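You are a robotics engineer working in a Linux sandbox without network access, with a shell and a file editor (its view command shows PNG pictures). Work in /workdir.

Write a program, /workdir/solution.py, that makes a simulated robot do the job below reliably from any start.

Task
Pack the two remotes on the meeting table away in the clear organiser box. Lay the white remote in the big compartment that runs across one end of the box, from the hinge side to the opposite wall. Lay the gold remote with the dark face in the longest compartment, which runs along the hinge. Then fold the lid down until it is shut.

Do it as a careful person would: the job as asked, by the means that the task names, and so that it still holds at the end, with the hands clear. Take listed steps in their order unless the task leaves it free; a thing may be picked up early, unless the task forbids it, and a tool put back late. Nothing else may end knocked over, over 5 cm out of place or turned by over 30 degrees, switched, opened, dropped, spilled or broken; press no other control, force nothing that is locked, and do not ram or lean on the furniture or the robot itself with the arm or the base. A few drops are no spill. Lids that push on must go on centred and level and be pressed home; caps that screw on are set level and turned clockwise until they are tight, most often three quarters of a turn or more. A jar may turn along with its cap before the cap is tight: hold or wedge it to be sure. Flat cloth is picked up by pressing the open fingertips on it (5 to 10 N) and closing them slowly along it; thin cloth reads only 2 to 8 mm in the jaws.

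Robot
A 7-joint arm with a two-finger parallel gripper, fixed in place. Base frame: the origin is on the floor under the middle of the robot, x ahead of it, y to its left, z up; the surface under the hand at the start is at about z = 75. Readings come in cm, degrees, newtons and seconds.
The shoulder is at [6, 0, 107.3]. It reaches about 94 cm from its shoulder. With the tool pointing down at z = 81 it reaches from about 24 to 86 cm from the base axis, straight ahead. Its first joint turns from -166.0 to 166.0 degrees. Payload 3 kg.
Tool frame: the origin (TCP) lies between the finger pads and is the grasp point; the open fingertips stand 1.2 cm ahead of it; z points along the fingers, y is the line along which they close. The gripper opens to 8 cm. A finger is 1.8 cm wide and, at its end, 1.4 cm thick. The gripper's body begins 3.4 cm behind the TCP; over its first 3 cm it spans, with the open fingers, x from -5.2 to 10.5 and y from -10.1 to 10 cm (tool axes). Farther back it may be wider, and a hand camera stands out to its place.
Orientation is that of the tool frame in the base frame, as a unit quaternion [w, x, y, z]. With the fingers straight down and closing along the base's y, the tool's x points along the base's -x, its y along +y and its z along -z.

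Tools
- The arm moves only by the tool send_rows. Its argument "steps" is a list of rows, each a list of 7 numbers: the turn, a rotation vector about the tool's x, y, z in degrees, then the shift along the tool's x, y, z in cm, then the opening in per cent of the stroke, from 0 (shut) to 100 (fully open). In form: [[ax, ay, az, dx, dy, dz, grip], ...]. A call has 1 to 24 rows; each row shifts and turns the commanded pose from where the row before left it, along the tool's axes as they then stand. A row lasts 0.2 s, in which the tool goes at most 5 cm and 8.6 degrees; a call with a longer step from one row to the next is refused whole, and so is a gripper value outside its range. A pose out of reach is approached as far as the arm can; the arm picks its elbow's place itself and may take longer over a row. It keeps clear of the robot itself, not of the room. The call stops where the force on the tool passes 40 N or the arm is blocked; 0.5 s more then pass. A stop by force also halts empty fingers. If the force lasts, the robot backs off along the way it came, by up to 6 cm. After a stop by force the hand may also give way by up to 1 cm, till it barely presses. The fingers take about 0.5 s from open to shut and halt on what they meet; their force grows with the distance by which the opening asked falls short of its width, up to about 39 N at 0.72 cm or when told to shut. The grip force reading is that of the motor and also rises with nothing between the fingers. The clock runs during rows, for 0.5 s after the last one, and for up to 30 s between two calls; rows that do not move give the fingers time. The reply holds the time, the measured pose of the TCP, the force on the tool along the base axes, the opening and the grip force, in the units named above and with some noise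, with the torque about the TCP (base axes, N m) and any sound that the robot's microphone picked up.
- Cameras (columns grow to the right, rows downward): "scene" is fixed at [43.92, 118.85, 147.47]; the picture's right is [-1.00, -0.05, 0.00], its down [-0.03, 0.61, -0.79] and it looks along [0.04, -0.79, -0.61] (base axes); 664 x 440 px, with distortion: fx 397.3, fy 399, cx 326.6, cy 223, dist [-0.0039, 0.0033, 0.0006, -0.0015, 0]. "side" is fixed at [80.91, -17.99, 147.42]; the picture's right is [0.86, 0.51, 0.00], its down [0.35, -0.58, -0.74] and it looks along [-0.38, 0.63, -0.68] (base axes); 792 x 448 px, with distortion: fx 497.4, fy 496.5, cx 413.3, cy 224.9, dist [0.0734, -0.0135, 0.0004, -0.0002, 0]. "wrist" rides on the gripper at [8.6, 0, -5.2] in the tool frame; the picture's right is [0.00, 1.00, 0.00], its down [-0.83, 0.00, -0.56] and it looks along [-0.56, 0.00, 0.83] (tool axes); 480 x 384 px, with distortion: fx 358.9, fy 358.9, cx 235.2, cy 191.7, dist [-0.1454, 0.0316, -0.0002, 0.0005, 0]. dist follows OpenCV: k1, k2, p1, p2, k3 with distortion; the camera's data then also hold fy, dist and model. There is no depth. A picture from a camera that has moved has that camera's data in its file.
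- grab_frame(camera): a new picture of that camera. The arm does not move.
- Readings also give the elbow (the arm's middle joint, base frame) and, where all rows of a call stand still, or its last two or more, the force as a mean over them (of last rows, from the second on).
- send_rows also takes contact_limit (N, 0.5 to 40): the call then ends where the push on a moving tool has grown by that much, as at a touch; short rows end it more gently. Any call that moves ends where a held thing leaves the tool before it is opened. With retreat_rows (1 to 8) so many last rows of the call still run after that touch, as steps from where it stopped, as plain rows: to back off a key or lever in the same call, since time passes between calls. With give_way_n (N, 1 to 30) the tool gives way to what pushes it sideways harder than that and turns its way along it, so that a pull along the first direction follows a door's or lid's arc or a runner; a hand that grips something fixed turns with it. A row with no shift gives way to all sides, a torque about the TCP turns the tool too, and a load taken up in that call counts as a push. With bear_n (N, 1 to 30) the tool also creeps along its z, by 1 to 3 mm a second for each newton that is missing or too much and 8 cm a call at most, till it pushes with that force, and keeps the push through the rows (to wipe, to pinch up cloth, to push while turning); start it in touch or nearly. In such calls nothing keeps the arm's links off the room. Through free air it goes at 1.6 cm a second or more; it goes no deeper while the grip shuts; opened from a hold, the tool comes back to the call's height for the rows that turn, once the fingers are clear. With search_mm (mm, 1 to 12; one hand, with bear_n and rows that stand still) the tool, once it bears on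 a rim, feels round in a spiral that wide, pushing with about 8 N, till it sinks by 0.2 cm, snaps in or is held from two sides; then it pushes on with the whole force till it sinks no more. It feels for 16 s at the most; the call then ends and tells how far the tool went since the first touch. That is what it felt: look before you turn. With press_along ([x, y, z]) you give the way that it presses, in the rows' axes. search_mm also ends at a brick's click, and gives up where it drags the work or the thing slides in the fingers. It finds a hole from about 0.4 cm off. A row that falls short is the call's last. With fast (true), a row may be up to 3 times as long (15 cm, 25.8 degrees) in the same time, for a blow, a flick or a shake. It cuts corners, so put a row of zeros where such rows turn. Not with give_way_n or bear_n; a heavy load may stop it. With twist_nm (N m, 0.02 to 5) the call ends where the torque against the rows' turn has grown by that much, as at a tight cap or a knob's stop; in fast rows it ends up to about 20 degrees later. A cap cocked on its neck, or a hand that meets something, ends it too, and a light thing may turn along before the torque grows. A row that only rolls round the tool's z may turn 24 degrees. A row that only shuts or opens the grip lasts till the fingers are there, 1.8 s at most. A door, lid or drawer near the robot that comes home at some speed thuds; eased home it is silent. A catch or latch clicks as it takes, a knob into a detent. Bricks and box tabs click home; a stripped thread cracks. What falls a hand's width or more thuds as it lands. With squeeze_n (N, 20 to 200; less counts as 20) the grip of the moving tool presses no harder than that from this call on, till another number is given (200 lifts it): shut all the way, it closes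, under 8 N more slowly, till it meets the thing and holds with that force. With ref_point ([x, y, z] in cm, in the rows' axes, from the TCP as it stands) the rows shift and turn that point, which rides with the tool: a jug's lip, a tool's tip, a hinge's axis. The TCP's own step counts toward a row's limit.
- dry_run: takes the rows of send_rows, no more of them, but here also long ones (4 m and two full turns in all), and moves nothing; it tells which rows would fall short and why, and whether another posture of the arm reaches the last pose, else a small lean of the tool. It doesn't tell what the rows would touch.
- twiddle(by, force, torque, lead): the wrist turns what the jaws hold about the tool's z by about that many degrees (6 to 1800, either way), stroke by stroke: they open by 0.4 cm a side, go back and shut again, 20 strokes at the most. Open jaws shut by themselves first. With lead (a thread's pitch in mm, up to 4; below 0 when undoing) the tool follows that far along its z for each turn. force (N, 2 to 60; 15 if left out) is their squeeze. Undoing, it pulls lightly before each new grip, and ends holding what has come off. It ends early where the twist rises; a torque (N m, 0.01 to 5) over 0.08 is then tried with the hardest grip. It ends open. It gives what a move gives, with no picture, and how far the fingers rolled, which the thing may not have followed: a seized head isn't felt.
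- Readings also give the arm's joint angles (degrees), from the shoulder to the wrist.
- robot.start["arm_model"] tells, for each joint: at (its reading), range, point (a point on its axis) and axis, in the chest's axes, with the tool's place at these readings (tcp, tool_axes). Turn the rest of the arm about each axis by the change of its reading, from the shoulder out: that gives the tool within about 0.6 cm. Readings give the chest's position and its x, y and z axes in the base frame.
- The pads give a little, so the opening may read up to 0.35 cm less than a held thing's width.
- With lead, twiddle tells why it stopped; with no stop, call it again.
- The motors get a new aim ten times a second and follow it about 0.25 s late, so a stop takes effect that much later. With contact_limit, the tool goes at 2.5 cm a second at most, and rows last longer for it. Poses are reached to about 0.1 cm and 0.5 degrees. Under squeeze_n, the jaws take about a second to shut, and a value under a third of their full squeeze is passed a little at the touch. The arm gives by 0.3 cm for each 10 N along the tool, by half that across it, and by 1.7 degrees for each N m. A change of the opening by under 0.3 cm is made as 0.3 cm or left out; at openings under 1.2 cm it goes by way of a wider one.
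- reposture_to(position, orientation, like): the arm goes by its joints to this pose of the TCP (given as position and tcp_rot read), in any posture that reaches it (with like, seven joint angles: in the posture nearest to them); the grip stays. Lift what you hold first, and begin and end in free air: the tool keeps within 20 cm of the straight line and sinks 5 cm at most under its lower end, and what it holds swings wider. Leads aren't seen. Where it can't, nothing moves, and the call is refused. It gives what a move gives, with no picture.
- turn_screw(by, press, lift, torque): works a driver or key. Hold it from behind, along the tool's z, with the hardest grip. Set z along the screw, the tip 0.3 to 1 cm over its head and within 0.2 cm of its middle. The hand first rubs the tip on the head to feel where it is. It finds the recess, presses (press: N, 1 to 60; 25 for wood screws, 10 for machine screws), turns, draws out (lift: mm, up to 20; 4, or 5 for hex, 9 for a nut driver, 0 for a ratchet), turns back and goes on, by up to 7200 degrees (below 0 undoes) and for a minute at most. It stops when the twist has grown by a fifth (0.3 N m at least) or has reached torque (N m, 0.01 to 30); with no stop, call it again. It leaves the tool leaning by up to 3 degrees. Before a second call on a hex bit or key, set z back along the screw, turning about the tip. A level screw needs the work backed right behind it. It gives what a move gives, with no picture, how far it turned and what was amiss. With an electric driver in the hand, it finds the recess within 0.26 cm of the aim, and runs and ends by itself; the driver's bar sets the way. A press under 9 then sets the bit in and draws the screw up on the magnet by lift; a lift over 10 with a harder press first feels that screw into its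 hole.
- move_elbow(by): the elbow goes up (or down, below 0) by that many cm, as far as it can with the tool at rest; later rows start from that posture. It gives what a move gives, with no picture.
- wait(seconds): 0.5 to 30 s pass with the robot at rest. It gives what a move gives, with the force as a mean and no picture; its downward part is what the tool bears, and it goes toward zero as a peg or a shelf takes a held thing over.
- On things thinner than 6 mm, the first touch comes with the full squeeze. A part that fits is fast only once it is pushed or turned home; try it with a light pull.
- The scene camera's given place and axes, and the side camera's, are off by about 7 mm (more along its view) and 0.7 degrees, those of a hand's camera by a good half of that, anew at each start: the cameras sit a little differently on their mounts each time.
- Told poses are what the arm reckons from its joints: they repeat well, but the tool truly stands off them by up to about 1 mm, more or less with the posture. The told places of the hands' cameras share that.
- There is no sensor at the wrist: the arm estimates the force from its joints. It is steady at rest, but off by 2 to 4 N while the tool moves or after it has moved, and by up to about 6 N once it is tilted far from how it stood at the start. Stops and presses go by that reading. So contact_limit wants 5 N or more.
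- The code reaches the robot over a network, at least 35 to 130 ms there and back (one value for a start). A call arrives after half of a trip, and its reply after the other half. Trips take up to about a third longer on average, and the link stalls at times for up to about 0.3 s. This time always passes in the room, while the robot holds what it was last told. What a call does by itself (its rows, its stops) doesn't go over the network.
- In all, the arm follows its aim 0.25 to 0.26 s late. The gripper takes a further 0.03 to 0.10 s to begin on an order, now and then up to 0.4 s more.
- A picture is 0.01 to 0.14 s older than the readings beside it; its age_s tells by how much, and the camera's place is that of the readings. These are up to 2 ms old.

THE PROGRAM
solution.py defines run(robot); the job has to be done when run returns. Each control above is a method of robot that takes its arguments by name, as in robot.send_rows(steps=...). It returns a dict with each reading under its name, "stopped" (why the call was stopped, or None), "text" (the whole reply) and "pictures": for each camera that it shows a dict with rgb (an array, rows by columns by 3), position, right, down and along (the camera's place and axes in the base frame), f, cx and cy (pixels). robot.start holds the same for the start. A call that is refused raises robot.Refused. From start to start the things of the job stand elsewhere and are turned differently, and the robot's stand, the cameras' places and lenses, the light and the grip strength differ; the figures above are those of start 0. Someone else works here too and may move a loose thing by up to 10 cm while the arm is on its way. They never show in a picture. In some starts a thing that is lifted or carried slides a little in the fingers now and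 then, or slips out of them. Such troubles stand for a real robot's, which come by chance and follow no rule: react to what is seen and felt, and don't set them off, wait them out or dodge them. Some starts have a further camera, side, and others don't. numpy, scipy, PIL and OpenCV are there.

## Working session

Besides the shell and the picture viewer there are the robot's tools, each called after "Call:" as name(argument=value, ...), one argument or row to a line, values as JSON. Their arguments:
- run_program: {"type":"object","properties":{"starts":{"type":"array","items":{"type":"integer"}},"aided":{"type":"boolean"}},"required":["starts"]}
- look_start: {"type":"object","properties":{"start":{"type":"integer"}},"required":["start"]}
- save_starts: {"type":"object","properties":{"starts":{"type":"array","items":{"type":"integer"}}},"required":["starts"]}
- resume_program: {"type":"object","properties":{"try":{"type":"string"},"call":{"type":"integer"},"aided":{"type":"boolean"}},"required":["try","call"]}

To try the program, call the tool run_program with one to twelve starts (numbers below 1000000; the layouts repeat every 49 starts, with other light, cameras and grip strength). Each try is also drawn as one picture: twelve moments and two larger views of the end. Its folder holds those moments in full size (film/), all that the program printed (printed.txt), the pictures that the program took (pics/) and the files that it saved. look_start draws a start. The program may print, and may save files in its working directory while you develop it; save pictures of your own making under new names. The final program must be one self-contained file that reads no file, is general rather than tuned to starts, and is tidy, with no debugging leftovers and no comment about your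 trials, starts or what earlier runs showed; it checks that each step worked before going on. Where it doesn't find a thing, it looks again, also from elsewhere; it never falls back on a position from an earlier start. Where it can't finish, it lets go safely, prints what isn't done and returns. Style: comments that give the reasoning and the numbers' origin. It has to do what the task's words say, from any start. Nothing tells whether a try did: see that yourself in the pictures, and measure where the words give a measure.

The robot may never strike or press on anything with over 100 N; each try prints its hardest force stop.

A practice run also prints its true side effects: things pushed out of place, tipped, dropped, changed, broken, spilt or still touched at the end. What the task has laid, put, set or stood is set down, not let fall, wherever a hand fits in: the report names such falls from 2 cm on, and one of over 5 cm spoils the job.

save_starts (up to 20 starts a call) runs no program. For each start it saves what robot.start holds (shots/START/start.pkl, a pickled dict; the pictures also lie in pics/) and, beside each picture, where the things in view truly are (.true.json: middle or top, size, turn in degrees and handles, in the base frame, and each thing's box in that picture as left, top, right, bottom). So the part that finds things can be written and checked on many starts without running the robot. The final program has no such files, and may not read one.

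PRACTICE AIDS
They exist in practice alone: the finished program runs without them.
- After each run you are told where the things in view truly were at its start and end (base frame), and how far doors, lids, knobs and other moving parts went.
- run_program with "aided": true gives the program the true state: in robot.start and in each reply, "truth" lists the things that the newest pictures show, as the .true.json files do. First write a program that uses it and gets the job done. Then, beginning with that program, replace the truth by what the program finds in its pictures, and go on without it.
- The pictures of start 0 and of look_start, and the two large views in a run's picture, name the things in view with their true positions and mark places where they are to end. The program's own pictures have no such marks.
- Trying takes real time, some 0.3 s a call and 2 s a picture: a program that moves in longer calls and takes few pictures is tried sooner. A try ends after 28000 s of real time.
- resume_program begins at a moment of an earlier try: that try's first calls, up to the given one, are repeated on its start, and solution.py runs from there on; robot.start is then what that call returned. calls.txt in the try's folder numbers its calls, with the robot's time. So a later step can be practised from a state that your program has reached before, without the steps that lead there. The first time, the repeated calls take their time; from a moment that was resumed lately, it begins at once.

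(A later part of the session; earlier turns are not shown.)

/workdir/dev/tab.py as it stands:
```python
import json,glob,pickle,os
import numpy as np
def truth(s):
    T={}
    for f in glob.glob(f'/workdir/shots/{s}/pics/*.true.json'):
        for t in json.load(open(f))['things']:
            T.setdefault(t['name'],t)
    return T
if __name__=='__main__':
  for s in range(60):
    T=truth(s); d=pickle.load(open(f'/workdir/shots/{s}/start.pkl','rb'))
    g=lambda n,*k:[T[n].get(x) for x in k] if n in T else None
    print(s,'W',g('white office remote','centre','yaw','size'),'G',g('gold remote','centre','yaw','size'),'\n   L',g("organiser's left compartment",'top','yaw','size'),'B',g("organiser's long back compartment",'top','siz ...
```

```bash
cd /workdir/dev; cat src/50_plan.py src/60_arm.py
```

```text
# ---------------------------------------------------------------- plans

SAFE = 0.3  # least gap: the box is known to about 0.15, the tool to 0.1
RELEASE = 0.5  # how much wider than a remote the fingers open inside the box
HIGH = 107.0  # a TCP height that passes over the standing lid, whose latch is at 102
ROOMY = 1.2  # a gap that allows for cut corners in quick moves
FORK_GAP = 5.4  # keeps the upper finger 0.5 over the shut lid while the lower one is under its lip

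Grip = namedtuple("Grip", "tool opening along bite")


def blend(a, b, t):
    """A pose between two others; the hand rolls the way that its last joint allows."""
    roll = heading(a) + t * (heading(b) - heading(a))
    return aimed(a.p + t * (b.p - a.p), unit(a.R[:, 2] + t * (b.R[:, 2] - a.R[:, 2])), roll)


def fill(poses, step, swing):
    """The way through poses in steps of at most that length and about that turn."""
    way = []
    for a, b in zip(poses, poses[1:]):
        least = max(a.apart(b)[0] / step, abs(heading(b) - heading(a)) / swing, 1)
        for count in np.ceil(least * 1.3 ** np.arange(18)).astype(int):
            part = [blend(a, b, (i + 1) / count) for i in range(count)]
            if max(last.apart(pose)[1] for last, pose in zip([a] + part, part)) < 1.2 * swing:
                break
        way += part
    return way


def plan_escape(room, tool, opening, remote=None, held=None):
    """A pose with room around it, reached by a short straight move that comes no nearer to anything."""
    now = room.clearance(stack([tool]), opening, remote, held)[0]
    if now >= ROOMY:
        return tool

    def cost(end):
        steps = Pose(np.linspace(tool.p, end.p, 13)[1:], np.tile(tool.R, (12, 1, 1)))
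        gaps = room.clearance(steps, opening, remote, held)
        return 10 * max(now - gaps.min(), 0) - min(gaps[-1], ROOMY) + 0.03 * tool.apart(end)[0]

    shifts = grid([-6, -3, -0.6, 0, 3], [-3, 0, 3], [0, 1, 3, 7]) @ room.box.R.T
    return min((within_reach(tool.moved(shift)) for shift in shifts), key=cost)


def plan_route(room, start, end, *hand):
    """The lowest clear way between two poses: straight, by a point before the box, or over it."""
    def at_least(tool, z):
        return within_reach(tool.moved(UP * (z - tool.p[2]))) if tool.p[2] < z - 0.1 else tool

    first, last = plan_escape(room, start, *hand), plan_escape(room, end, *hand)
    least = min(1.0, room.clearance(stack([first, last]), *hand).min() - 0.1)
    for z in (0, max(first.p[2], last.p[2]), 90, 96, HIGH, HIGH + 6):
        a, b = at_least(first, z), at_least(last, z)
        middle = blend(a, b, 0.5)
        vias = [room.box([u, v, middle.p[2]]) for u, v in ((-10, 12), (-6, -4), (-18, 0), (-8, 27), (-20, 22))]
        vias.sort(key=lambda p: np.linalg.norm(p - middle.p))
        for via in [[]] + [[aimed(p, middle.R[:, 2], heading(middle))] for p in vias]:
            steps = stack(fill([first, a, *via, b, last], 0.7, 4))
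            if (overreach(steps).max() < max(overreach(start), 0) + 0.3
                    and room.clearance(steps, *hand).min() >= least):
                way = [start, first, a, *via, b, last, end]
                return [pose for before, pose in zip(way, way[1:]) if pose is not before]
    return None


def plan_grips(room, remote, pose, sure=False):
    """Clear grips across a remote's width that are in reach, the best first.

    A grip near an end leaves the other end free to go into the box first.  Pitching the
    tool gains reach; a slight roll or a shallow bite lifts the hand over the box's rim.
    With sure, only plain deep grips count, and only with room to spare.
    """
    end = remote.length / 2 - 1.25  # the pads just fit between here and the rounded corners
    choices = ([-1, 1], [0, -10, 10, -20, 20], [0], [1.4]) if sure else (
        [-1, -0.75, -0.5, 0, 0.5, 0.75, 1], [0, -10, 10, -20, 20, -28, 28, -35, 35],
        [0, -3, 3, -6, 6, -9, 9], [1.4, 1.15, 0.9, 0.7])
    along, pitch, roll, depth, flip = grid(*choices, [0, 180]).T
    R = tilted(0, pitch, roll) @ tilted(flip, 0, 0) @ DOWN
    tips = (grid([-0.9, 0.9], [-remote.width / 2, remote.width / 2], [1.2]) @ np.swapaxes(R, 1, 2))[..., 2]
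    p = np.c_[along * end - 0.6 * R[:, 0, 2], 0 * along, -depth - tips.min(axis=1)]
    bite = depth - remote.width * np.abs(R[:, 2, 1])  # of the higher finger
    tools = pose @ Pose(p, R)
    blind = R[:, 0, 0] * along > 0  # the camera looks at the short end and misses a slide
    cost = (3 * (1.4 - bite) + 1 - np.abs(along) + 0.02 * np.abs(pitch) + 0.03 * np.abs(roll) + 1.5 * blind
            + 0.2 * np.maximum(overreach(tools) + 3, 0) + 0.002 * np.abs(heading(tools) - 45))
    usable = np.flatnonzero((overreach(tools) < -1.5) & ~blind if sure else (overreach(tools) < 0) & (bite > 0.45))
    found = []
    for play, risk in ((2.0, 0), (1.1, 0.3), (RELEASE + 0.1, 1.0))[:1 if sure else 3]:
        if usable.size:
            clear = room.clearance(tools.only(usable), remote.width + play, remote) >= (1.0 if sure else 0.25)
            found += [(cost[i] + risk, Grip(tools.only(i), remote.width + play, along[i], bite[i]))
                      for i in usable[clear]]
            usable = usable[~clear]
    return [grip for _, grip in sorted(found, key=lambda entry: entry[0])]


def plan_presses(room, remote, pose):
    """Tool poses with the shut fingertips on a remote's display or logo, clear of its keys,
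    and for each a cost: flat tips hold the remote best against turning."""
    end, yaw, pitch, roll = grid([-1, 1], range(0, 360, 15), range(-40, 41, 10), range(-30, 31, 10)).T
    R = tilted(yaw, pitch, roll) @ DOWN
    hand = np.r_[finger_points(0), HOUSING] @ np.swapaxes(R, 1, 2)
    low = hand[..., 2:].min(axis=1, keepdims=True)
    touching = hand[..., 2:] < low + 0.05
    p = np.outer(end, [remote.length / 2 - 1.3, 0, 0]) - (hand * touching).sum(axis=1) / touching.sum(axis=1)
    hand += p[:, None]
    first, last = remote.keys
    keys = outside(hand - [(first + last) / 2, 0, 0], ((last - first) / 2, remote.width / 2), 0)
    tools = pose @ Pose(p, R)
    usable = np.flatnonzero((beyond(keys, hand[..., 2] - 0.1).min(axis=1) > 0.5) & (overreach(tools) < 0))
    usable = usable[room.clearance(tools.only(usable), 0, remote) > SAFE]
    return tools.only(usable), (0.03 * np.abs(pitch) + 0.06 * np.abs(roll))[usable]


def plan_slide(room, goal, remote, pose, wood):
    """A press and a short straight drag over bare table that bring a remote to where it
    has a sure grip in the room goal."""
    presses, cost = plan_presses(room, remote, pose)
    body = pose(remote_points(remote))
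    least = min(room.gap(body, remote).min() - 0.1, 1.0)
    options = []
    for shift in grid(range(-26, 27, 2), range(-26, 27, 2), [0]):
        length = np.linalg.norm(shift)
        swept = body + np.linspace(0, 1, int(length / 1.5) + 2)[:, None, None] * shift
        if 0 < length < 27 and room.gap(swept, remote).min() > least:
            new = swept[outline(remote, pose.local(swept)) > 2]
            options.append((length + (150 * wood.doubt(new) if new.size else 0), length, shift))
    for _, length, shift in sorted(options, key=lambda option: option[0]):
        if not plan_grips(goal, remote, pose.moved(shift), sure=True):
            continue
        # Pulled by its leading end a remote follows; pushed, it may swing round.
        rank = cost - unit((presses.p - pose.p) * [1, 1, 0]) @ shift / length
        usable = np.argsort(rank)
        for part in np.linspace(1, 0, int(length / 2) + 2):
            tools = presses.only(usable).moved(part * shift)
            if usable.size:
                usable = usable[(overreach(tools) < 0) & (room.clearance(tools, 0, remote) > SAFE)]
        for i in usable[:4]:
            yield presses.only(i), shift


def plan_staging(room, remote, held, wood):
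    """Tool poses that set a held remote on bare table near its compartment, where it has
    a sure grip while the lid stands."""
    u, v, yaw = grid(range(-24, 13, 3), range(-24, 43, 3), range(0, 360, 30)).T
    places = room.box @ Pose(np.c_[u, v, 0 * u + FACE], tilted(yaw, 0, 0))
    tools, bodies = places @ held.inverse(), places(remote_points(remote))
    apart = np.minimum(room.gap(bodies, remote), outside(room.box.local(bodies) - BOX_MIDDLE, BOX_HALF, 2))
    usable = np.flatnonzero((overreach(tools) < -2) & (apart.min(axis=1) > 2))
    cost = np.linalg.norm(np.c_[u, v] - BAYS[remote.name][0][:2], axis=1)
    for i in sorted(usable, key=lambda i: cost[i] + 150 * wood.doubt(bodies[i])):
        if (room.clearance(tools.only([i]), remote.width + 2, remote)[0] > SAFE
                and plan_grips(room.with_lid(STANDING), remote, places.only(i), sure=True)):
            yield tools.only(i)


def settled(held):
    """A remote's pose in the tool's frame once the pads have squared and centred it."""
    x, y = unit(held.R[:, 0] * [1, 0, 1]), np.array([0, np.sign(held.R[1, 1]), 0])
    return Pose(held.p * [1, 0, 1], np.c_[x, y, np.cross(x, y)])


def plan_layings(room, remote, held):
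    """Tool poses that lay a held remote into its compartment, the lowest first.

    The fingers' roots barely fit between the walls, and the hand is too wide to stand
    upright beside the lid.  So the remote goes in aslant, its free end on the floor.
    """
    bay, body = Bay(room, remote), remote_points(remote)
    direction = BAYS[remote.name][2]
    slack = bay.half - np.roll([remote.length / 2 + 1.2, remote.width / 2], direction // 90)

    def judge(x, way):
        u, v, yaw, slope, roll = x
        R = tilted(direction + way + yaw, slope, roll)
        z = FLOOR + 0.1 - (body @ np.swapaxes(R, 1, 2))[..., 2].min(axis=1)
        laid = room.box @ Pose(bay.middle + np.c_[u, v, z], R)
        tools = laid @ held.inverse()
        gap = np.minimum(bay.clearance(tools, remote.width + RELEASE), bay.gap(laid(body)).min(axis=1) - 0.3)
        height = laid([[0, 0, -THICK / 2]])[:, 0, 2] - FLOOR - THICK / 2
        return height, np.maximum(SAFE - gap, overreach(tools) + 0.5), tools

    def cost(x, way):
        height, lack, _ = judge(x, way)
        return height + 0.02 * np.abs(x[2]) + 0.02 * np.abs(x[4]) + 20 * np.maximum(lack, 0)

    found = []
    for way in (0, 180):
        x = differential_evolution(cost, [(-s, s) for s in slack] + [(-12, 12), (-36, 36), (-38, 38)], (way,),
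                                   maxiter=80, tol=0.005, seed=0, polish=False, vectorized=True,
                                   updating="deferred").x
        height, lack, tools = judge(x[:, None], way)
        if lack[0] < 0.03 and height[0] < 4.3:
            found.append((height[0], Pose(tools.p[0], tools.R[0])))
    return sorted(found, key=lambda laying: laying[0])


def fork(box, angle, v, side, back=0.0):
    """The tool with the lid's front edge between its open fingers, a lip on the lower one.

    The tool leans 10 degrees at the standing lid and 42 at the shut one: enough for the
    lower finger to carry the lip, and little enough for the housing to clear the table.
    """
    R = box.R @ tilted(0, -np.interp(angle, [0, STANDING], [42, 10]), 0) @ tilted(90 * side, 0, 0) @ DOWN
    return Pose(lid_frame(box, angle)([-LIP, v, -0.1]) + (FORK_GAP / 2 - back) * side * R[:, 1], R)


def plan_swings(box):
    """Ways from before the shut lid up to above the standing one, by either lip."""
    for v, side in itertools.product((LIP_V, -LIP_V), (-1, 1)):
        arc = [fork(box, angle, v, side) for angle in np.r_[-2, 0, 2, np.linspace(5, STANDING, 15)]]
        free = fork(box, STANDING, v, side, back=1.6)
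        yield [arc[0].moved(box.R @ [-3, 0, 1.5]), arc[0].moved(box.R @ [-1.5, 0, 0]), *arc,
               free, free.moved(-6 * free.R[:, 2])]
# ---------------------------------------------------------------- the arm

class Arm:
    """Moves through poses given in the base frame."""

    def __init__(self, robot):
        self.robot = robot
        self.reading = robot.start
        self.order = 100.0  # the opening last asked for, in per cent

    @property
    def tool(self):
        w, x, y, z = self.reading["tcp_rot"]
        return Pose(np.array(self.reading["position"], float), Rotation.from_quat([x, y, z, w]).as_matrix())

    @property
    def opening(self):
        return self.reading["grip_width"]

    def rows(self, way):
        return [[*map(float, np.r_[turn_between(a.R, b.R), a.local(b.p)]), self.order]
                for a, b in zip([self.tool] + way, way)]

    def can(self, poses):
        """Whether the arm itself reaches all along the way through poses."""
        for step in (8, 12, 20, 40, 400):
            way = fill([self.tool] + poses, step, min(step * 4, 100))
            if len(way) <= 24:
                break
        try:
            return "would fall short" not in self.robot.dry_run(steps=self.rows(way[:24]))["text"]
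        except self.robot.Refused:
            return False

    def send(self, rows, **options):
        """False if the rows ended at a touch that contact_limit was waiting for."""
        self.reading = self.robot.send_rows(steps=rows, **options)
        why = self.reading["stopped"]
        if why and "as much as was asked" not in why:
            raise Mishap(why)
        return not why

    def move(self, poses, step=3.0, exact=True, **options):
        """Go through poses in rows of step cm; False if a touch ended the move."""
        way = fill([self.tool] + poses, step, 6.0)
        for first in range(0, len(way), 22):
            part = way[first:first + 22]
            if not self.send(self.rows(fill([self.tool, part[0]], 4, 7)[:3] + part[1:]), **options):
                return False
            miss, twist = self.tool.apart(part[-1])
            if exact and (miss > 1 or twist > 4):
                raise Mishap("the arm fell short of its way")
        return True

    def feel(self, poses, step=0.5):
        """Move slowly and stop at a touch; the force reading is off by up to 4 N in motion."""
        return self.move(poses, step, contact_limit=7)

    def drag(self, shift):
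        """Shift level while bearing down with 8 N, which the reading's error cannot undo."""
        count = int(np.ceil(np.linalg.norm(shift) / 0.6))
        rows = [[0, 0, 0, 0, 0, 0, self.order]] * 4 + self.rows([self.tool.moved(shift / count)]) * count
        for first in range(0, len(rows), 24):
            self.send(rows[first:first + 24], bear_n=8, press_along=list(map(float, -self.tool.R[2])))

    def reposture(self, tool):
        """Go by the joints into the plain posture: the elbow up, the forearm not rolled."""
        x, y, z, w = map(float, Rotation.from_matrix(tool.R).as_quat())
        like = [bearing(tool.p - SHOULDER), 0, 0, 110, 0, 70, -heading(tool)]
        self.reading = self.robot.reposture_to(position=list(map(float, tool.p)), orientation=[w, x, y, z],
                                               like=list(map(float, like)))

    def open(self, width, rows=1):
        self.order = float(np.clip(width / 8 * 100, 0, 100))
        self.send([[0, 0, 0, 0, 0, 0, self.order]] * rows)

    def shot(self, camera):
        return Shot(self.robot.grab_frame(camera=camera)["pictures"][camera])
```

```bash
cd /workdir/dev; cat src/70_job.py
```

```text
# ---------------------------------------------------------------- the job

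class Job:
    def __init__(self, robot):
        self.arm = Arm(robot)
        self.fixed = [name for name in robot.start["pictures"] if name != "wrist"]
        self.fix = np.zeros(6)  # the hand camera's true seat on its mount
        self.offsets = {}  # how far each fixed camera sees things from where they are
        self.views = []  # the pictures since the last move of a thing
        self.room = None
        self.load = None  # the remote in the fingers and its pose in the tool's frame
        self.taken_at = None  # the tool's pose when it gripped the load
        self.packed = []
        self.shut = False

    # ------------------------------------------------------------ moving and looking

    def route(self, start, end, opening, load=None):
        return plan_route(self.room, start, end, opening, *(load or ()))

    def go(self, end):
        """Take the hand, and what it holds, to a pose by a clear way."""
        way = self.route(self.arm.tool, end, self.arm.opening, self.load)
        if way is None:
            raise Mishap("there is no clear way for the hand")
        self.arm.move(way, 3.0 if self.load else 4.0)

    def overhead(self, end):
        """A move above everything on the table, for when the box's place is not known."""
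        start = self.arm.tool
        self.arm.move([within_reach(start.moved(UP * max(HIGH - start.p[2], 0))), end], 4.0)

    @staticmethod
    def above(tool, height):
        return within_reach(tool.moved(height * UP))

    def over(self, tool):
        """High enough for a remote to clear the rim, on a line parallel to the leaning lid."""
        return tool.moved(self.room.box.R @ [-0.5, 0, 6.5])

    def back_off(self):
        ends = [self.above(self.arm.tool, 6.5), within_reach(self.over(self.arm.tool))]
        self.arm.move([ends[self.room.clearance(stack(ends), self.arm.opening).argmax()]], 1.5)

    def untwist(self):
        """Leaning the tool near the robot swings the elbow aside, which would cost reach later."""
        angles, tool = self.arm.reading["joint angles"], self.arm.tool
        if abs(angles[2]) > 45 or abs(angles[4]) > 90:
            # High enough for a move by the joints, which may sag 5 cm, to clear the lid.
            self.arm.move([self.above(tool, max(HIGH + 10 - tool.p[2], 0))], 4.0, exact=False)
            place = SHOULDER + 42 * unit((tool.p - SHOULDER) * [1, 1, 0]) + 12 * UP
            self.arm.reposture(aimed(place, -UP, 45))

    def look(self):
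        self.views.append(self.arm.shot("wrist").correct(self.fix))
        return self.views[-1]

    def fixed_shots(self):
        shots = [self.arm.shot(name) for name in self.fixed]
        for name, shot in zip(self.fixed, shots):
            shot.eye = shot.eye.moved(-self.offsets.get(name, np.zeros(3)))
        self.views += shots
        return shots

    @staticmethod
    def view(target, roll, back=8):
        """A pose above the lid's height whose camera has the target well in view."""
        tool = aimed(np.array([*target[:2], HIGH]), -UP, roll)
        return within_reach(tool.moved(back * tool.R[:, 0]))

    def box_view(self, box, swing=0):
        """The camera stays before the lid, which would hide the box."""
        toward = wrap(bearing(SHOULDER - box.p) - box.yaw - 180)
        return self.view(box([-1, 0, 0]), np.clip(toward + swing, -88, 88) - toward, 12)

    # ------------------------------------------------------------ the box

    def survey(self):
        """Find the box roughly, then exactly from three sides, which calibrates the hand camera."""
        self.arm.open(8)
        seen = {name: spot_box(self.arm.shot(name)) for name in self.fixed}
        guesses = [pose for _, pose in sorted(sum(seen.values(), []), key=lambda guess: -guess[0])]
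        sweep = [level(0, 0, 0, yaw) @ level(62, 0, 0, 0) for yaw in (0, 30, -30, 60, -60, 90, -90)]
        for guess in guesses[:3] + sweep:
            if not 35 < np.linalg.norm((guess.p - SHOULDER)[:2]) < 90:
                continue
            self.overhead(self.box_view(guess))
            shots = [self.look()]
            box, _, met = fit_box(shots, spot_box(shots[0], guess)[0][1], self.fix, calibrate=True)
            if met < 0.45:
                continue
            for swing in (-80, 80):
                self.overhead(self.box_view(box, swing))
                shots.append(self.look())
            box, fix, met = fit_box(shots, box, self.fix, calibrate=True)
            if met > 0.5:
                self.room = self.room or Room(box, STANDING)
                self.room.box, self.fix = box, fix
                for name, guesses in seen.items():
                    close = [pose.p - box.p for _, pose in guesses if np.all(np.less(pose.apart(box), (6, 6)))]
                    self.offsets[name] = close[0] if close else np.zeros(3)
                return
        raise GiveUp("the box was not found")

    def refit_box(self, shot):
        """Follow the light box, which any touch may have shifted."""
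        for guess in (lambda: self.room.box, lambda: spot_box(shot, self.room.box)[0][1]):
            box, _, met = fit_box([shot], guess(), self.fix)
            log('   met', met, box.p, box.yaw)
            if met > 0.4:
                self.room.box = box
                return True
        return False

    def inspect(self):
        """See where the box stands now, whether its lid is down, and what lies in its place."""
        self.views = []
        self.untwist()
        self.go(self.box_view(self.room.box))
        self.arm.open(8)
        shot = self.look()
        if not self.refit_box(shot):
            self.survey()
            self.overhead(self.box_view(self.room.box))
            shot = self.look()
        # The label rises 0.3 for each degree that the lid stays open.
        label = self.room.box @ LABEL_SHUT
        likeness, seen = max((fit_remote([shot], LABEL, label.moved(rise * UP), [0, 2]) for rise in range(4)),
                             key=lambda fit: fit[0])
        log('   label', likeness, label.local(seen.p))
        self.room.lid = 0.0 if likeness > 0.55 else STANDING
        self.shut = likeness > 0.55 and seen.p[2] - label.p[2] < 0.5
        if self.room.lid == STANDING:
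            self.packed = [remote for remote in (WHITE, GOLD) if self.in_place(remote, shot)]

    def in_place(self, remote, shot):
        """Whether a remote shows lying on the floor of its compartment."""
        middle, half, _ = BAYS[remote.name]
        xs, ys = self.room.box(middle)[:2, None] + np.arange(-20, 20, 0.2)
        likeness, pose = spot_remote(shot, remote, sheet(xs, ys, FLOOR + THICK), 3)[0]
        log('   in place', remote.name, likeness, self.room.box.local(pose.p))
        if likeness > 0.62:
            self.room.remotes[remote.name] = pose
        return likeness > 0.62 and self.inside(remote, pose)

    def inside(self, remote, pose):
        middle, half, _ = BAYS[remote.name]
        corners = self.room.box.local(pose(remote_points(remote)))
        return outside(corners - middle, half, 0).max() < 0.6 and corners[:, 2].max() < RIM - 0.5

    # ------------------------------------------------------------ finding a remote

    def sightings(self, remote, shots):
        """Where the fixed cameras suggest that a remote lies, the likeliest first."""
        xs, ys = self.room.box.p[:2, None] + np.arange(-65, 65, 0.25)
        found = [fit for shot in shots for fit in spot_remote(shot, remote, sheet(xs, ys, FACE), 4)
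                 if 15 < np.linalg.norm((fit[1].p - SHOULDER)[:2]) < 105]
        poses = [pose for _, pose in sorted(found, key=lambda fit: -fit[0])]
        return [pose for i, pose in enumerate(poses) if all(pose.apart(other)[0] > 6 for other in poses[:i])]

    def examine(self, remote, near):
        """The remote's pose if it lies near there: flat on the table, or else as two views show it."""
        xs, ys = near[:2, None] + np.arange(-26, 26, 0.2)
        self.go(self.view(near, 0))
        shots = [self.look()]
        likeness, pose = spot_remote(shots[0], remote, sheet(xs, ys, FACE), 3)[0]
        log('   examine', remote.name, likeness, self.room.box.local(pose.p))
        if likeness > 0.75 and self.on_table(remote, pose):
            return pose
        self.go(self.view(near, 75))
        shots.append(self.look())
        guesses = [pose for shot in shots for z in (FACE, FACE + 3, RIM + THICK + 0.5)
                   for _, pose in spot_remote(shot, remote, sheet(xs, ys, z), 1)]
        likeness, pose = max((fit_remote(shots, remote, guess, FREE, (0.5, 0.3, 0.15)) for guess in guesses),
                             key=lambda fit: fit[0])
        log('   examine free', remote.name, likeness, self.room.box.local(pose.p), pose.R[2])
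        if likeness < 0.6:
            return None
        if self.on_table(remote, pose):
            return fit_remote(shots, remote, level(*pose.p[:2], FACE, pose.yaw), FLAT)[1]
        return pose

    def on_table(self, remote, pose):
        body = self.room.box.local(pose(remote_points(remote)))
        return body[:, 2].max() < FACE + 1.5 and outside(body - BOX_MIDDLE, BOX_HALF, 2).min() > -0.7

    def find(self, remote):
        """Look where the remote was last, where the fixed cameras suggest, then all round the box."""
        shots = self.fixed_shots()
        guesses = {other.name: self.sightings(other, shots) for other in (WHITE, GOLD) if other not in self.packed}
        places = [pose.p for pose in guesses[remote.name][:3]]
        if remote.name in self.room.remotes:
            places.insert(0, self.room.remotes[remote.name].p)
        self.room.remotes.update({name: poses[0] for name, poses in guesses.items() if poses})
        places += list(self.room.box(grid([-20, 0, 20], [10, 35, -15], [0])))
        for i, place in enumerate(places):
            if all(np.linalg.norm((place - other)[:2]) > 6 for other in places[:i]):
                pose = self.examine(remote, place)
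                if pose is not None:
                    self.room.remotes[remote.name] = pose
                    return pose
        raise GiveUp(f"the {remote.name} remote was not found")

    # ------------------------------------------------------------ handling a remote

    def way_to(self, tool, opening):
        """The way from here down to a pose at a remote, if it is clear and in reach."""
        above = self.above(tool, 9)
        way = self.route(self.arm.tool, above, opening)
        clear = self.room.box_gap(stack(fill([above, tool], 0.5, 4))(finger_points(opening))).min() > 0.2
        clear &= self.room.lid_gap(stack(fill([above, tool], 1, 4))(HOUSING)).min() > 0.3
        return way + [tool] if way and clear and self.arm.can(way + [tool]) else None

    def approach(self, remote, pose, tool, opening):
        """Stop above a remote for a last look, in case it has been moved; correct tool by it."""
        self.arm.open(opening)
        self.go(self.above(tool, 9))
        likeness, seen = fit_remote([self.look()], remote, pose, FLAT)
        shift, twist = seen.apart(pose)
        log('   close look', likeness, shift, twist)
        if likeness < 0.5 or shift > 0.9 or twist > 3:
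            raise Mishap(f"the {remote.name} remote is no longer where it was")
        return seen, seen @ pose.inverse() @ tool

    def take(self, remote, pose, grip):
        arm = self.arm
        pose, tool = self.approach(remote, pose, grip.tool, grip.opening)
        arm.move([self.above(tool, 3)], 2.0)
        if not arm.feel([tool]):
            raise Mishap("the fingers met something on their way down")
        arm.open(0)
        if abs(arm.opening - remote.width + 0.1) > 0.35:
            arm.open(grip.opening)
            raise Mishap(f"the fingers did not close squarely on the {remote.name} remote")
        self.load, self.taken_at = (remote, settled(arm.tool.inverse() @ pose)), arm.tool
        log('   grip', grip.along, grip.bite, grip.opening, self.load[1].p, 'blind' if self.load[1].p[0] < -1 else '')
        self.look()
        arm.move([self.above(arm.tool, 6.5)], 1.5)

    def slid(self):
        """Look at the load; True if it has slid in the fingers."""
        remote, held = self.load
        tool = self.arm.tool
        likeness, pose = fit_remote([self.look()], remote, tool @ held, GRIPPED)
        seen = tool.inverse() @ pose
        shift, twist = seen.apart(held)
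        log('   in hand', likeness, held.local(seen.p), turn_between(held.R, seen.R))
        if likeness < 0.45 or (shift < 0.45 and twist < 2.5):
            return False
        self.load = remote, seen
        return True

    def let_go(self, opening):
        remote, held = self.load
        self.room.remotes[remote.name] = self.arm.tool @ held
        self.arm.open(opening, rows=3)
        self.load = None
        self.back_off()

    def set_down(self, tool):
        """Lower the load until it bears on the table."""
        self.go(self.above(tool, 4))
        self.arm.feel([tool.moved(-0.15 * UP)])
        self.let_go(self.load[0].width + 1.2)

    def laying_from(self, start, before, remote, held):
        """A laying that the arm can reach from start, after the poses before."""
        for height, laying in plan_layings(self.room, remote, held):
            carry = self.route(start, self.over(laying), remote.width, (remote, held))
            if carry and self.arm.can(before + carry + [laying]):
                log('   laying height', height)
                return laying
        return None

    def pack(self, remote, pose, grips):
        """Take a remote straight into its compartment; False if no grip allows that."""
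        least = 0.5 if remote is WHITE else 1
        for grip in [grip for grip in grips if grip.bite > 1.1 and abs(grip.along) >= least][:12]:
            way, held = self.way_to(grip.tool, grip.opening), settled(grip.tool.inverse() @ pose)
            laying = way and self.laying_from(self.above(grip.tool, 6.5), way, remote, held)
            if laying:
                break
        else:
            return False
        self.take(remote, pose, grip)
        arrived = False
        for _ in range(6):
            if self.slid():
                laying = self.laying_from(self.arm.tool, [], *self.load)
                if laying is None:
                    raise Mishap(f"the {remote.name} remote slid too far in the fingers")
            elif arrived:
                break
            self.go(self.over(laying))
            arrived = True
        if not self.arm.feel([laying]):
            log('   touch', self.arm.tool.p - laying.p)
            if self.arm.tool.apart(laying)[0] > 0.8:
                raise Mishap("the hand met something above the compartment")
        self.let_go(remote.width + RELEASE)
        return True

    def stage(self, remote, pose, grips):
        """Carry a remote to where it can be gripped well; False if it cannot be taken."""
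        wood = Wood(self.views, self.room.box)
        for grip in grips[:12]:
            way, held = self.way_to(grip.tool, grip.opening), settled(grip.tool.inverse() @ pose)
            for tool in itertools.islice(plan_staging(self.room, remote, held, wood), 4 if way else 0):
                carry = self.route(self.above(grip.tool, 6.5), self.above(tool, 4), remote.width, (remote, held))
                if carry and self.arm.can(way + carry + [tool]):
                    self.take(remote, pose, grip)
                    self.set_down(tool)
                    return True
        return False

    def slide(self, remote, pose, goal):
        """Drag a remote by a fingertip to where it can be gripped well in the room goal."""
        arm = self.arm
        plans = plan_slide(self.room, goal, remote, pose, Wood(self.views, self.room.box))
        for press, shift in itertools.islice(plans, 16):
            way = self.way_to(press, 0)
            if way and arm.can(way + [press.moved(shift)]):
                break
        else:
            return False
        log('   slide', pose.local(press.p), press.R[2], self.room.box.R.T @ shift)
        pose, press = self.approach(remote, pose, press, 5)
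        arm.open(0)
        arm.move([self.above(press, 1.5)], 2.0)
        if arm.feel([press.moved(-0.8 * UP)], 0.3) or arm.tool.p[2] > press.p[2] + 0.6:
            raise Mishap(f"the fingertips did not come down on the {remote.name} remote")
        arm.drag(shift)
        self.room.remotes[remote.name] = pose.moved(shift)
        self.back_off()
        return True

    def advance(self, remote):
        """The next step that brings a remote nearer to its compartment."""
        pose = self.find(remote)
        if self.inside(remote, pose):
            self.packed.append(remote)
            return
        room, standing = self.room, self.room.with_lid(STANDING)
        grips, flat = plan_grips(room, remote, pose), self.on_table(remote, pose)
        deep = [grip for grip in grips if grip.bite > 1.1]
        if room.lid == STANDING:
            if (self.pack(remote, pose, deep) or (flat and self.slide(remote, pose, room))
                    or self.stage(remote, pose, grips)):
                return
            if flat:  # the standing lid bars the arm's way
                return self.swing_lid(down=True)
        elif flat and plan_grips(standing, remote, pose, sure=True):
            return self.swing_lid(down=False)
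        elif (self.stage(remote, pose, deep) or (flat and self.slide(remote, pose, room))
              or self.stage(remote, pose, grips)):
            return
        raise GiveUp(f"the hand cannot get at the {remote.name} remote")

    # ------------------------------------------------------------ the lid

    def swing_lid(self, down):
        """Carry the lid on one finger between standing and shut."""
        arm = self.arm
        self.inspect()
        for swing in plan_swings(self.room.box):
            swing = swing[::-1] if down else swing
            way = overreach(stack(swing)).max() < -1 and self.route(arm.tool, swing[0], FORK_GAP)
            if way and arm.can(way + swing[2::3] + swing[-1:]):
                break
        else:
            raise GiveUp("the lid is out of reach")
        arm.open(FORK_GAP)
        arm.move(way)
        if down:
            arm.move(swing[1:-5], 1.0)
            arm.move(swing[-5:], 0.25)
        else:
            arm.move(swing[1:6], 0.3)
            arm.move(swing[6:-3], 1.0)
            self.look()
            arm.move(swing[-3:], 0.3)
        self.room.lid = 0.0 if down else STANDING
        self.back_off()

    # ------------------------------------------------------------ the whole

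    def recover(self):
        """After a mishap: put back what is still held, and lift the hand clear."""
        if self.load and self.arm.opening < 1:
            remote, held = self.load
            self.room.remotes[remote.name], self.load = self.arm.tool @ held, None
        self.back_off()
        if self.load:
            self.set_down(self.taken_at)

    def run(self):
        self.survey()
        for _ in range(24):
            try:
                self.inspect()
                loose = [remote for remote in (WHITE, GOLD) if remote not in self.packed]
                if loose:
                    self.advance(loose[0])
                elif self.shut:
                    return
                else:
                    self.swing_lid(down=True)
            except (Mishap, self.arm.robot.Refused) as mishap:
                print("Trying again:", mishap)
                self.recover()
        raise GiveUp("too many steps went wrong")


def run(robot):
    job = Job(robot)
    try:
        job.run()
    except (GiveUp, Mishap) as why:
        print("Not done:", why)
```

```bash
cd /workdir/dev; cat tail.py ed.py lg.sh data.py pk.py; ls ../runs | tail -20
```

```text
# ---- development wrapper
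import pickle, time, traceback, builtins
_run = run
np.set_printoptions(precision=2, suppress=True, linewidth=220)
_log = open('log.txt', 'w')
def log(*a): builtins.print(*a, file=_log, flush=True)
def print(*a): log('>>', *a); builtins.print(*a)
NAMES = ('white office remote', 'gold remote')
class Spy:
    def __init__(s, robot):
        s.r = robot; s.start = robot.start; s.Refused = robot.Refused; s.n = 0; s.last = robot.start; s.T = {}; s.note(robot.start); s.prev = ''
    def note(s, o):
        tr = o.get('truth')
        if tr:
            for t in (tr['things'] if isinstance(tr, dict) and 'things' in tr else tr): s.T[t['name']] = t
    def box(s):
        T = s.T; L = np.array(T["organiser's left compartment"]['top']); K = np.array(T["organiser's long back compartment"]['top'])
        a = T["organiser's left compartment"]['yaw'] + 90; u = np.array([np.cos(np.radians(a)), np.sin(np.radians(a))]); v = np.array([-u[1], u[0]])
        c = (L[:2] - .25 * u - 11.7 * v + K[:2] - 4.75 * u + 5.2 * v + np.array(T['organiser lid']['pivot'][:2]) - 10.35 * u) / 3
        return level(c[0], c[1], 0, a)
    def __getattr__(s, name):
        def call(**kw):
            try: o = getattr(s.r, name)(**kw)
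            except s.Refused as e:
                log('REFUSED', name, e); raise
            s.n += 1; s.note(o)
            who = '<'.join(f.name for f in traceback.extract_stack()[-2:1:-1] if f.name not in ('send', 'run', '<module>', '_run', 'g', 'shot', 'move'))[:50]
            if name == 'grab_frame':
                d = dict(o['pictures'][kw['camera']]); d['reading'] = {k: v for k, v in s.last.items() if k not in ('pictures', 'truth')}; d['truth'] = dict(s.T); d['who'] = who
                pickle.dump(d, open(f"p{s.n:03d}_{kw['camera']}.pkl", 'wb'))
                log(f"#{s.n} pic {kw['camera']} {who}")
            elif name == 'dry_run':
                if 'every row' not in o['text']: log(f"#{s.n} dry {o['text'][:260]}")
            else:
                s.last = o
                log(f"#{s.n} t{o.get('t')} {name if name != 'send_rows' else ''} {who} n{len(kw.get('steps', []))} p{o['position']} F{o['ft_force']} w{o['grip_width']} q{np.round(o['joint angles']).astype(int).tolist()} {(o['stopped'] or '')[:70]}", o.get('heard') or '', list(o.get('pictures') or []) if s.n < 6 else '')
                if s.T:
                    try:
                        B = s.box(); L = s.T.get('organiser lid', {})
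                        line = f"     lid {L.get('now')} box {B.p[:2].round(1)} {B.yaw:.0f}" + ''.join(f" | {B.local(s.T[k]['centre']).round(1)} {wrap(s.T[k].get('yaw') + 90 - B.yaw):.0f} {s.T[k].get('tilt')}" for k in NAMES if k in s.T)
                    except KeyError as e: line = f'     no {e}'
                    if line != s.prev: log(line)
                    s.prev = line
            return o
        return call
def _wrap(name):
    f = getattr(Job, name)
    def g(self, *a, **k):
        t = time.time(); r = f(self, *a, **k)
        log(f'== {name} box {self.room.box.p[:2]} {self.room.box.yaw:.2f} fix {self.fix} {time.time() - t:.1f}s', r if name == 'refit_box' else '')
        return r
    setattr(Job, name, g)
for _n in ('survey', 'refit_box'): _wrap(_n)
def run(robot):
    _run(Spy(robot))
def sub(f,a,b):
    p='/workdir/dev/src/'+f; s=open(p).read(); assert s.count(a)==1,(f,s.count(a),a); open(p,'w').write(s.replace(a,b))
def between(f,a,b,new):
    p='/workdir/dev/src/'+f; s=open(p).read(); i=s.index(a); j=s.index(b,i) if b else len(s); open(p,'w').write(s[:i]+new+s[j:])
#!/bin/bash
# compact log
grep -v -e ' pic ' -e '== refit' -e 'open<inspect' $1/log.txt | sed -E -e 's/<run//' -e 's/<advance//' -e 's/ F\[[^]]*\]//' -e 's/ +/ /g' -e 's/([0-9]\.[0-9]{2})[0-9]+/\1/g' | cut -c1-150
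import pickle,glob,numpy as np,json
from tab import truth
def boxtruth(T):
    L=np.array(T["organiser's left compartment"]['top']); K=np.array(T["organiser's long back compartment"]['top'])
    a=T["organiser's left compartment"]['yaw']+90; u=np.array([np.cos(np.radians(a)),np.sin(np.radians(a))]); v=np.array([-u[1],u[0]])
    c=(L[:2]-.25*u-11.7*v+K[:2]-4.75*u+5.2*v+np.array(T['organiser lid']['pivot'][:2])-10.35*u)/3
    return c[0],c[1],a
def start(s): return pickle.load(open(f'/workdir/shots/{s}/start.pkl','rb'))
def load(*parts):
    g={}
    exec(compile(''.join(open(f).read()+'\n\n' for f in sorted(glob.glob('/workdir/dev/src/*.py'))),'sol','exec'),g)
    return g
import sys,pickle,cv2
from mont import mont
run=sys.argv[1]; names=sys.argv[4:]
mont([pickle.load(open(f'{run}/{n}.pkl','rb'))['rgb'][:,:,::-1].copy() for n in names],'/workdir/dev/m1.png',int(sys.argv[2]),int(sys.argv[3]),names)
010_start30
011_start30
012_start46
013_start15
013_start16
013_start2
013_start25
013_start28
013_start35
013_start41
013_start8
014_start1
014_start12
014_start35
014_start5
015_start46
016_start46
017_start20
017_start35
017_start46
```

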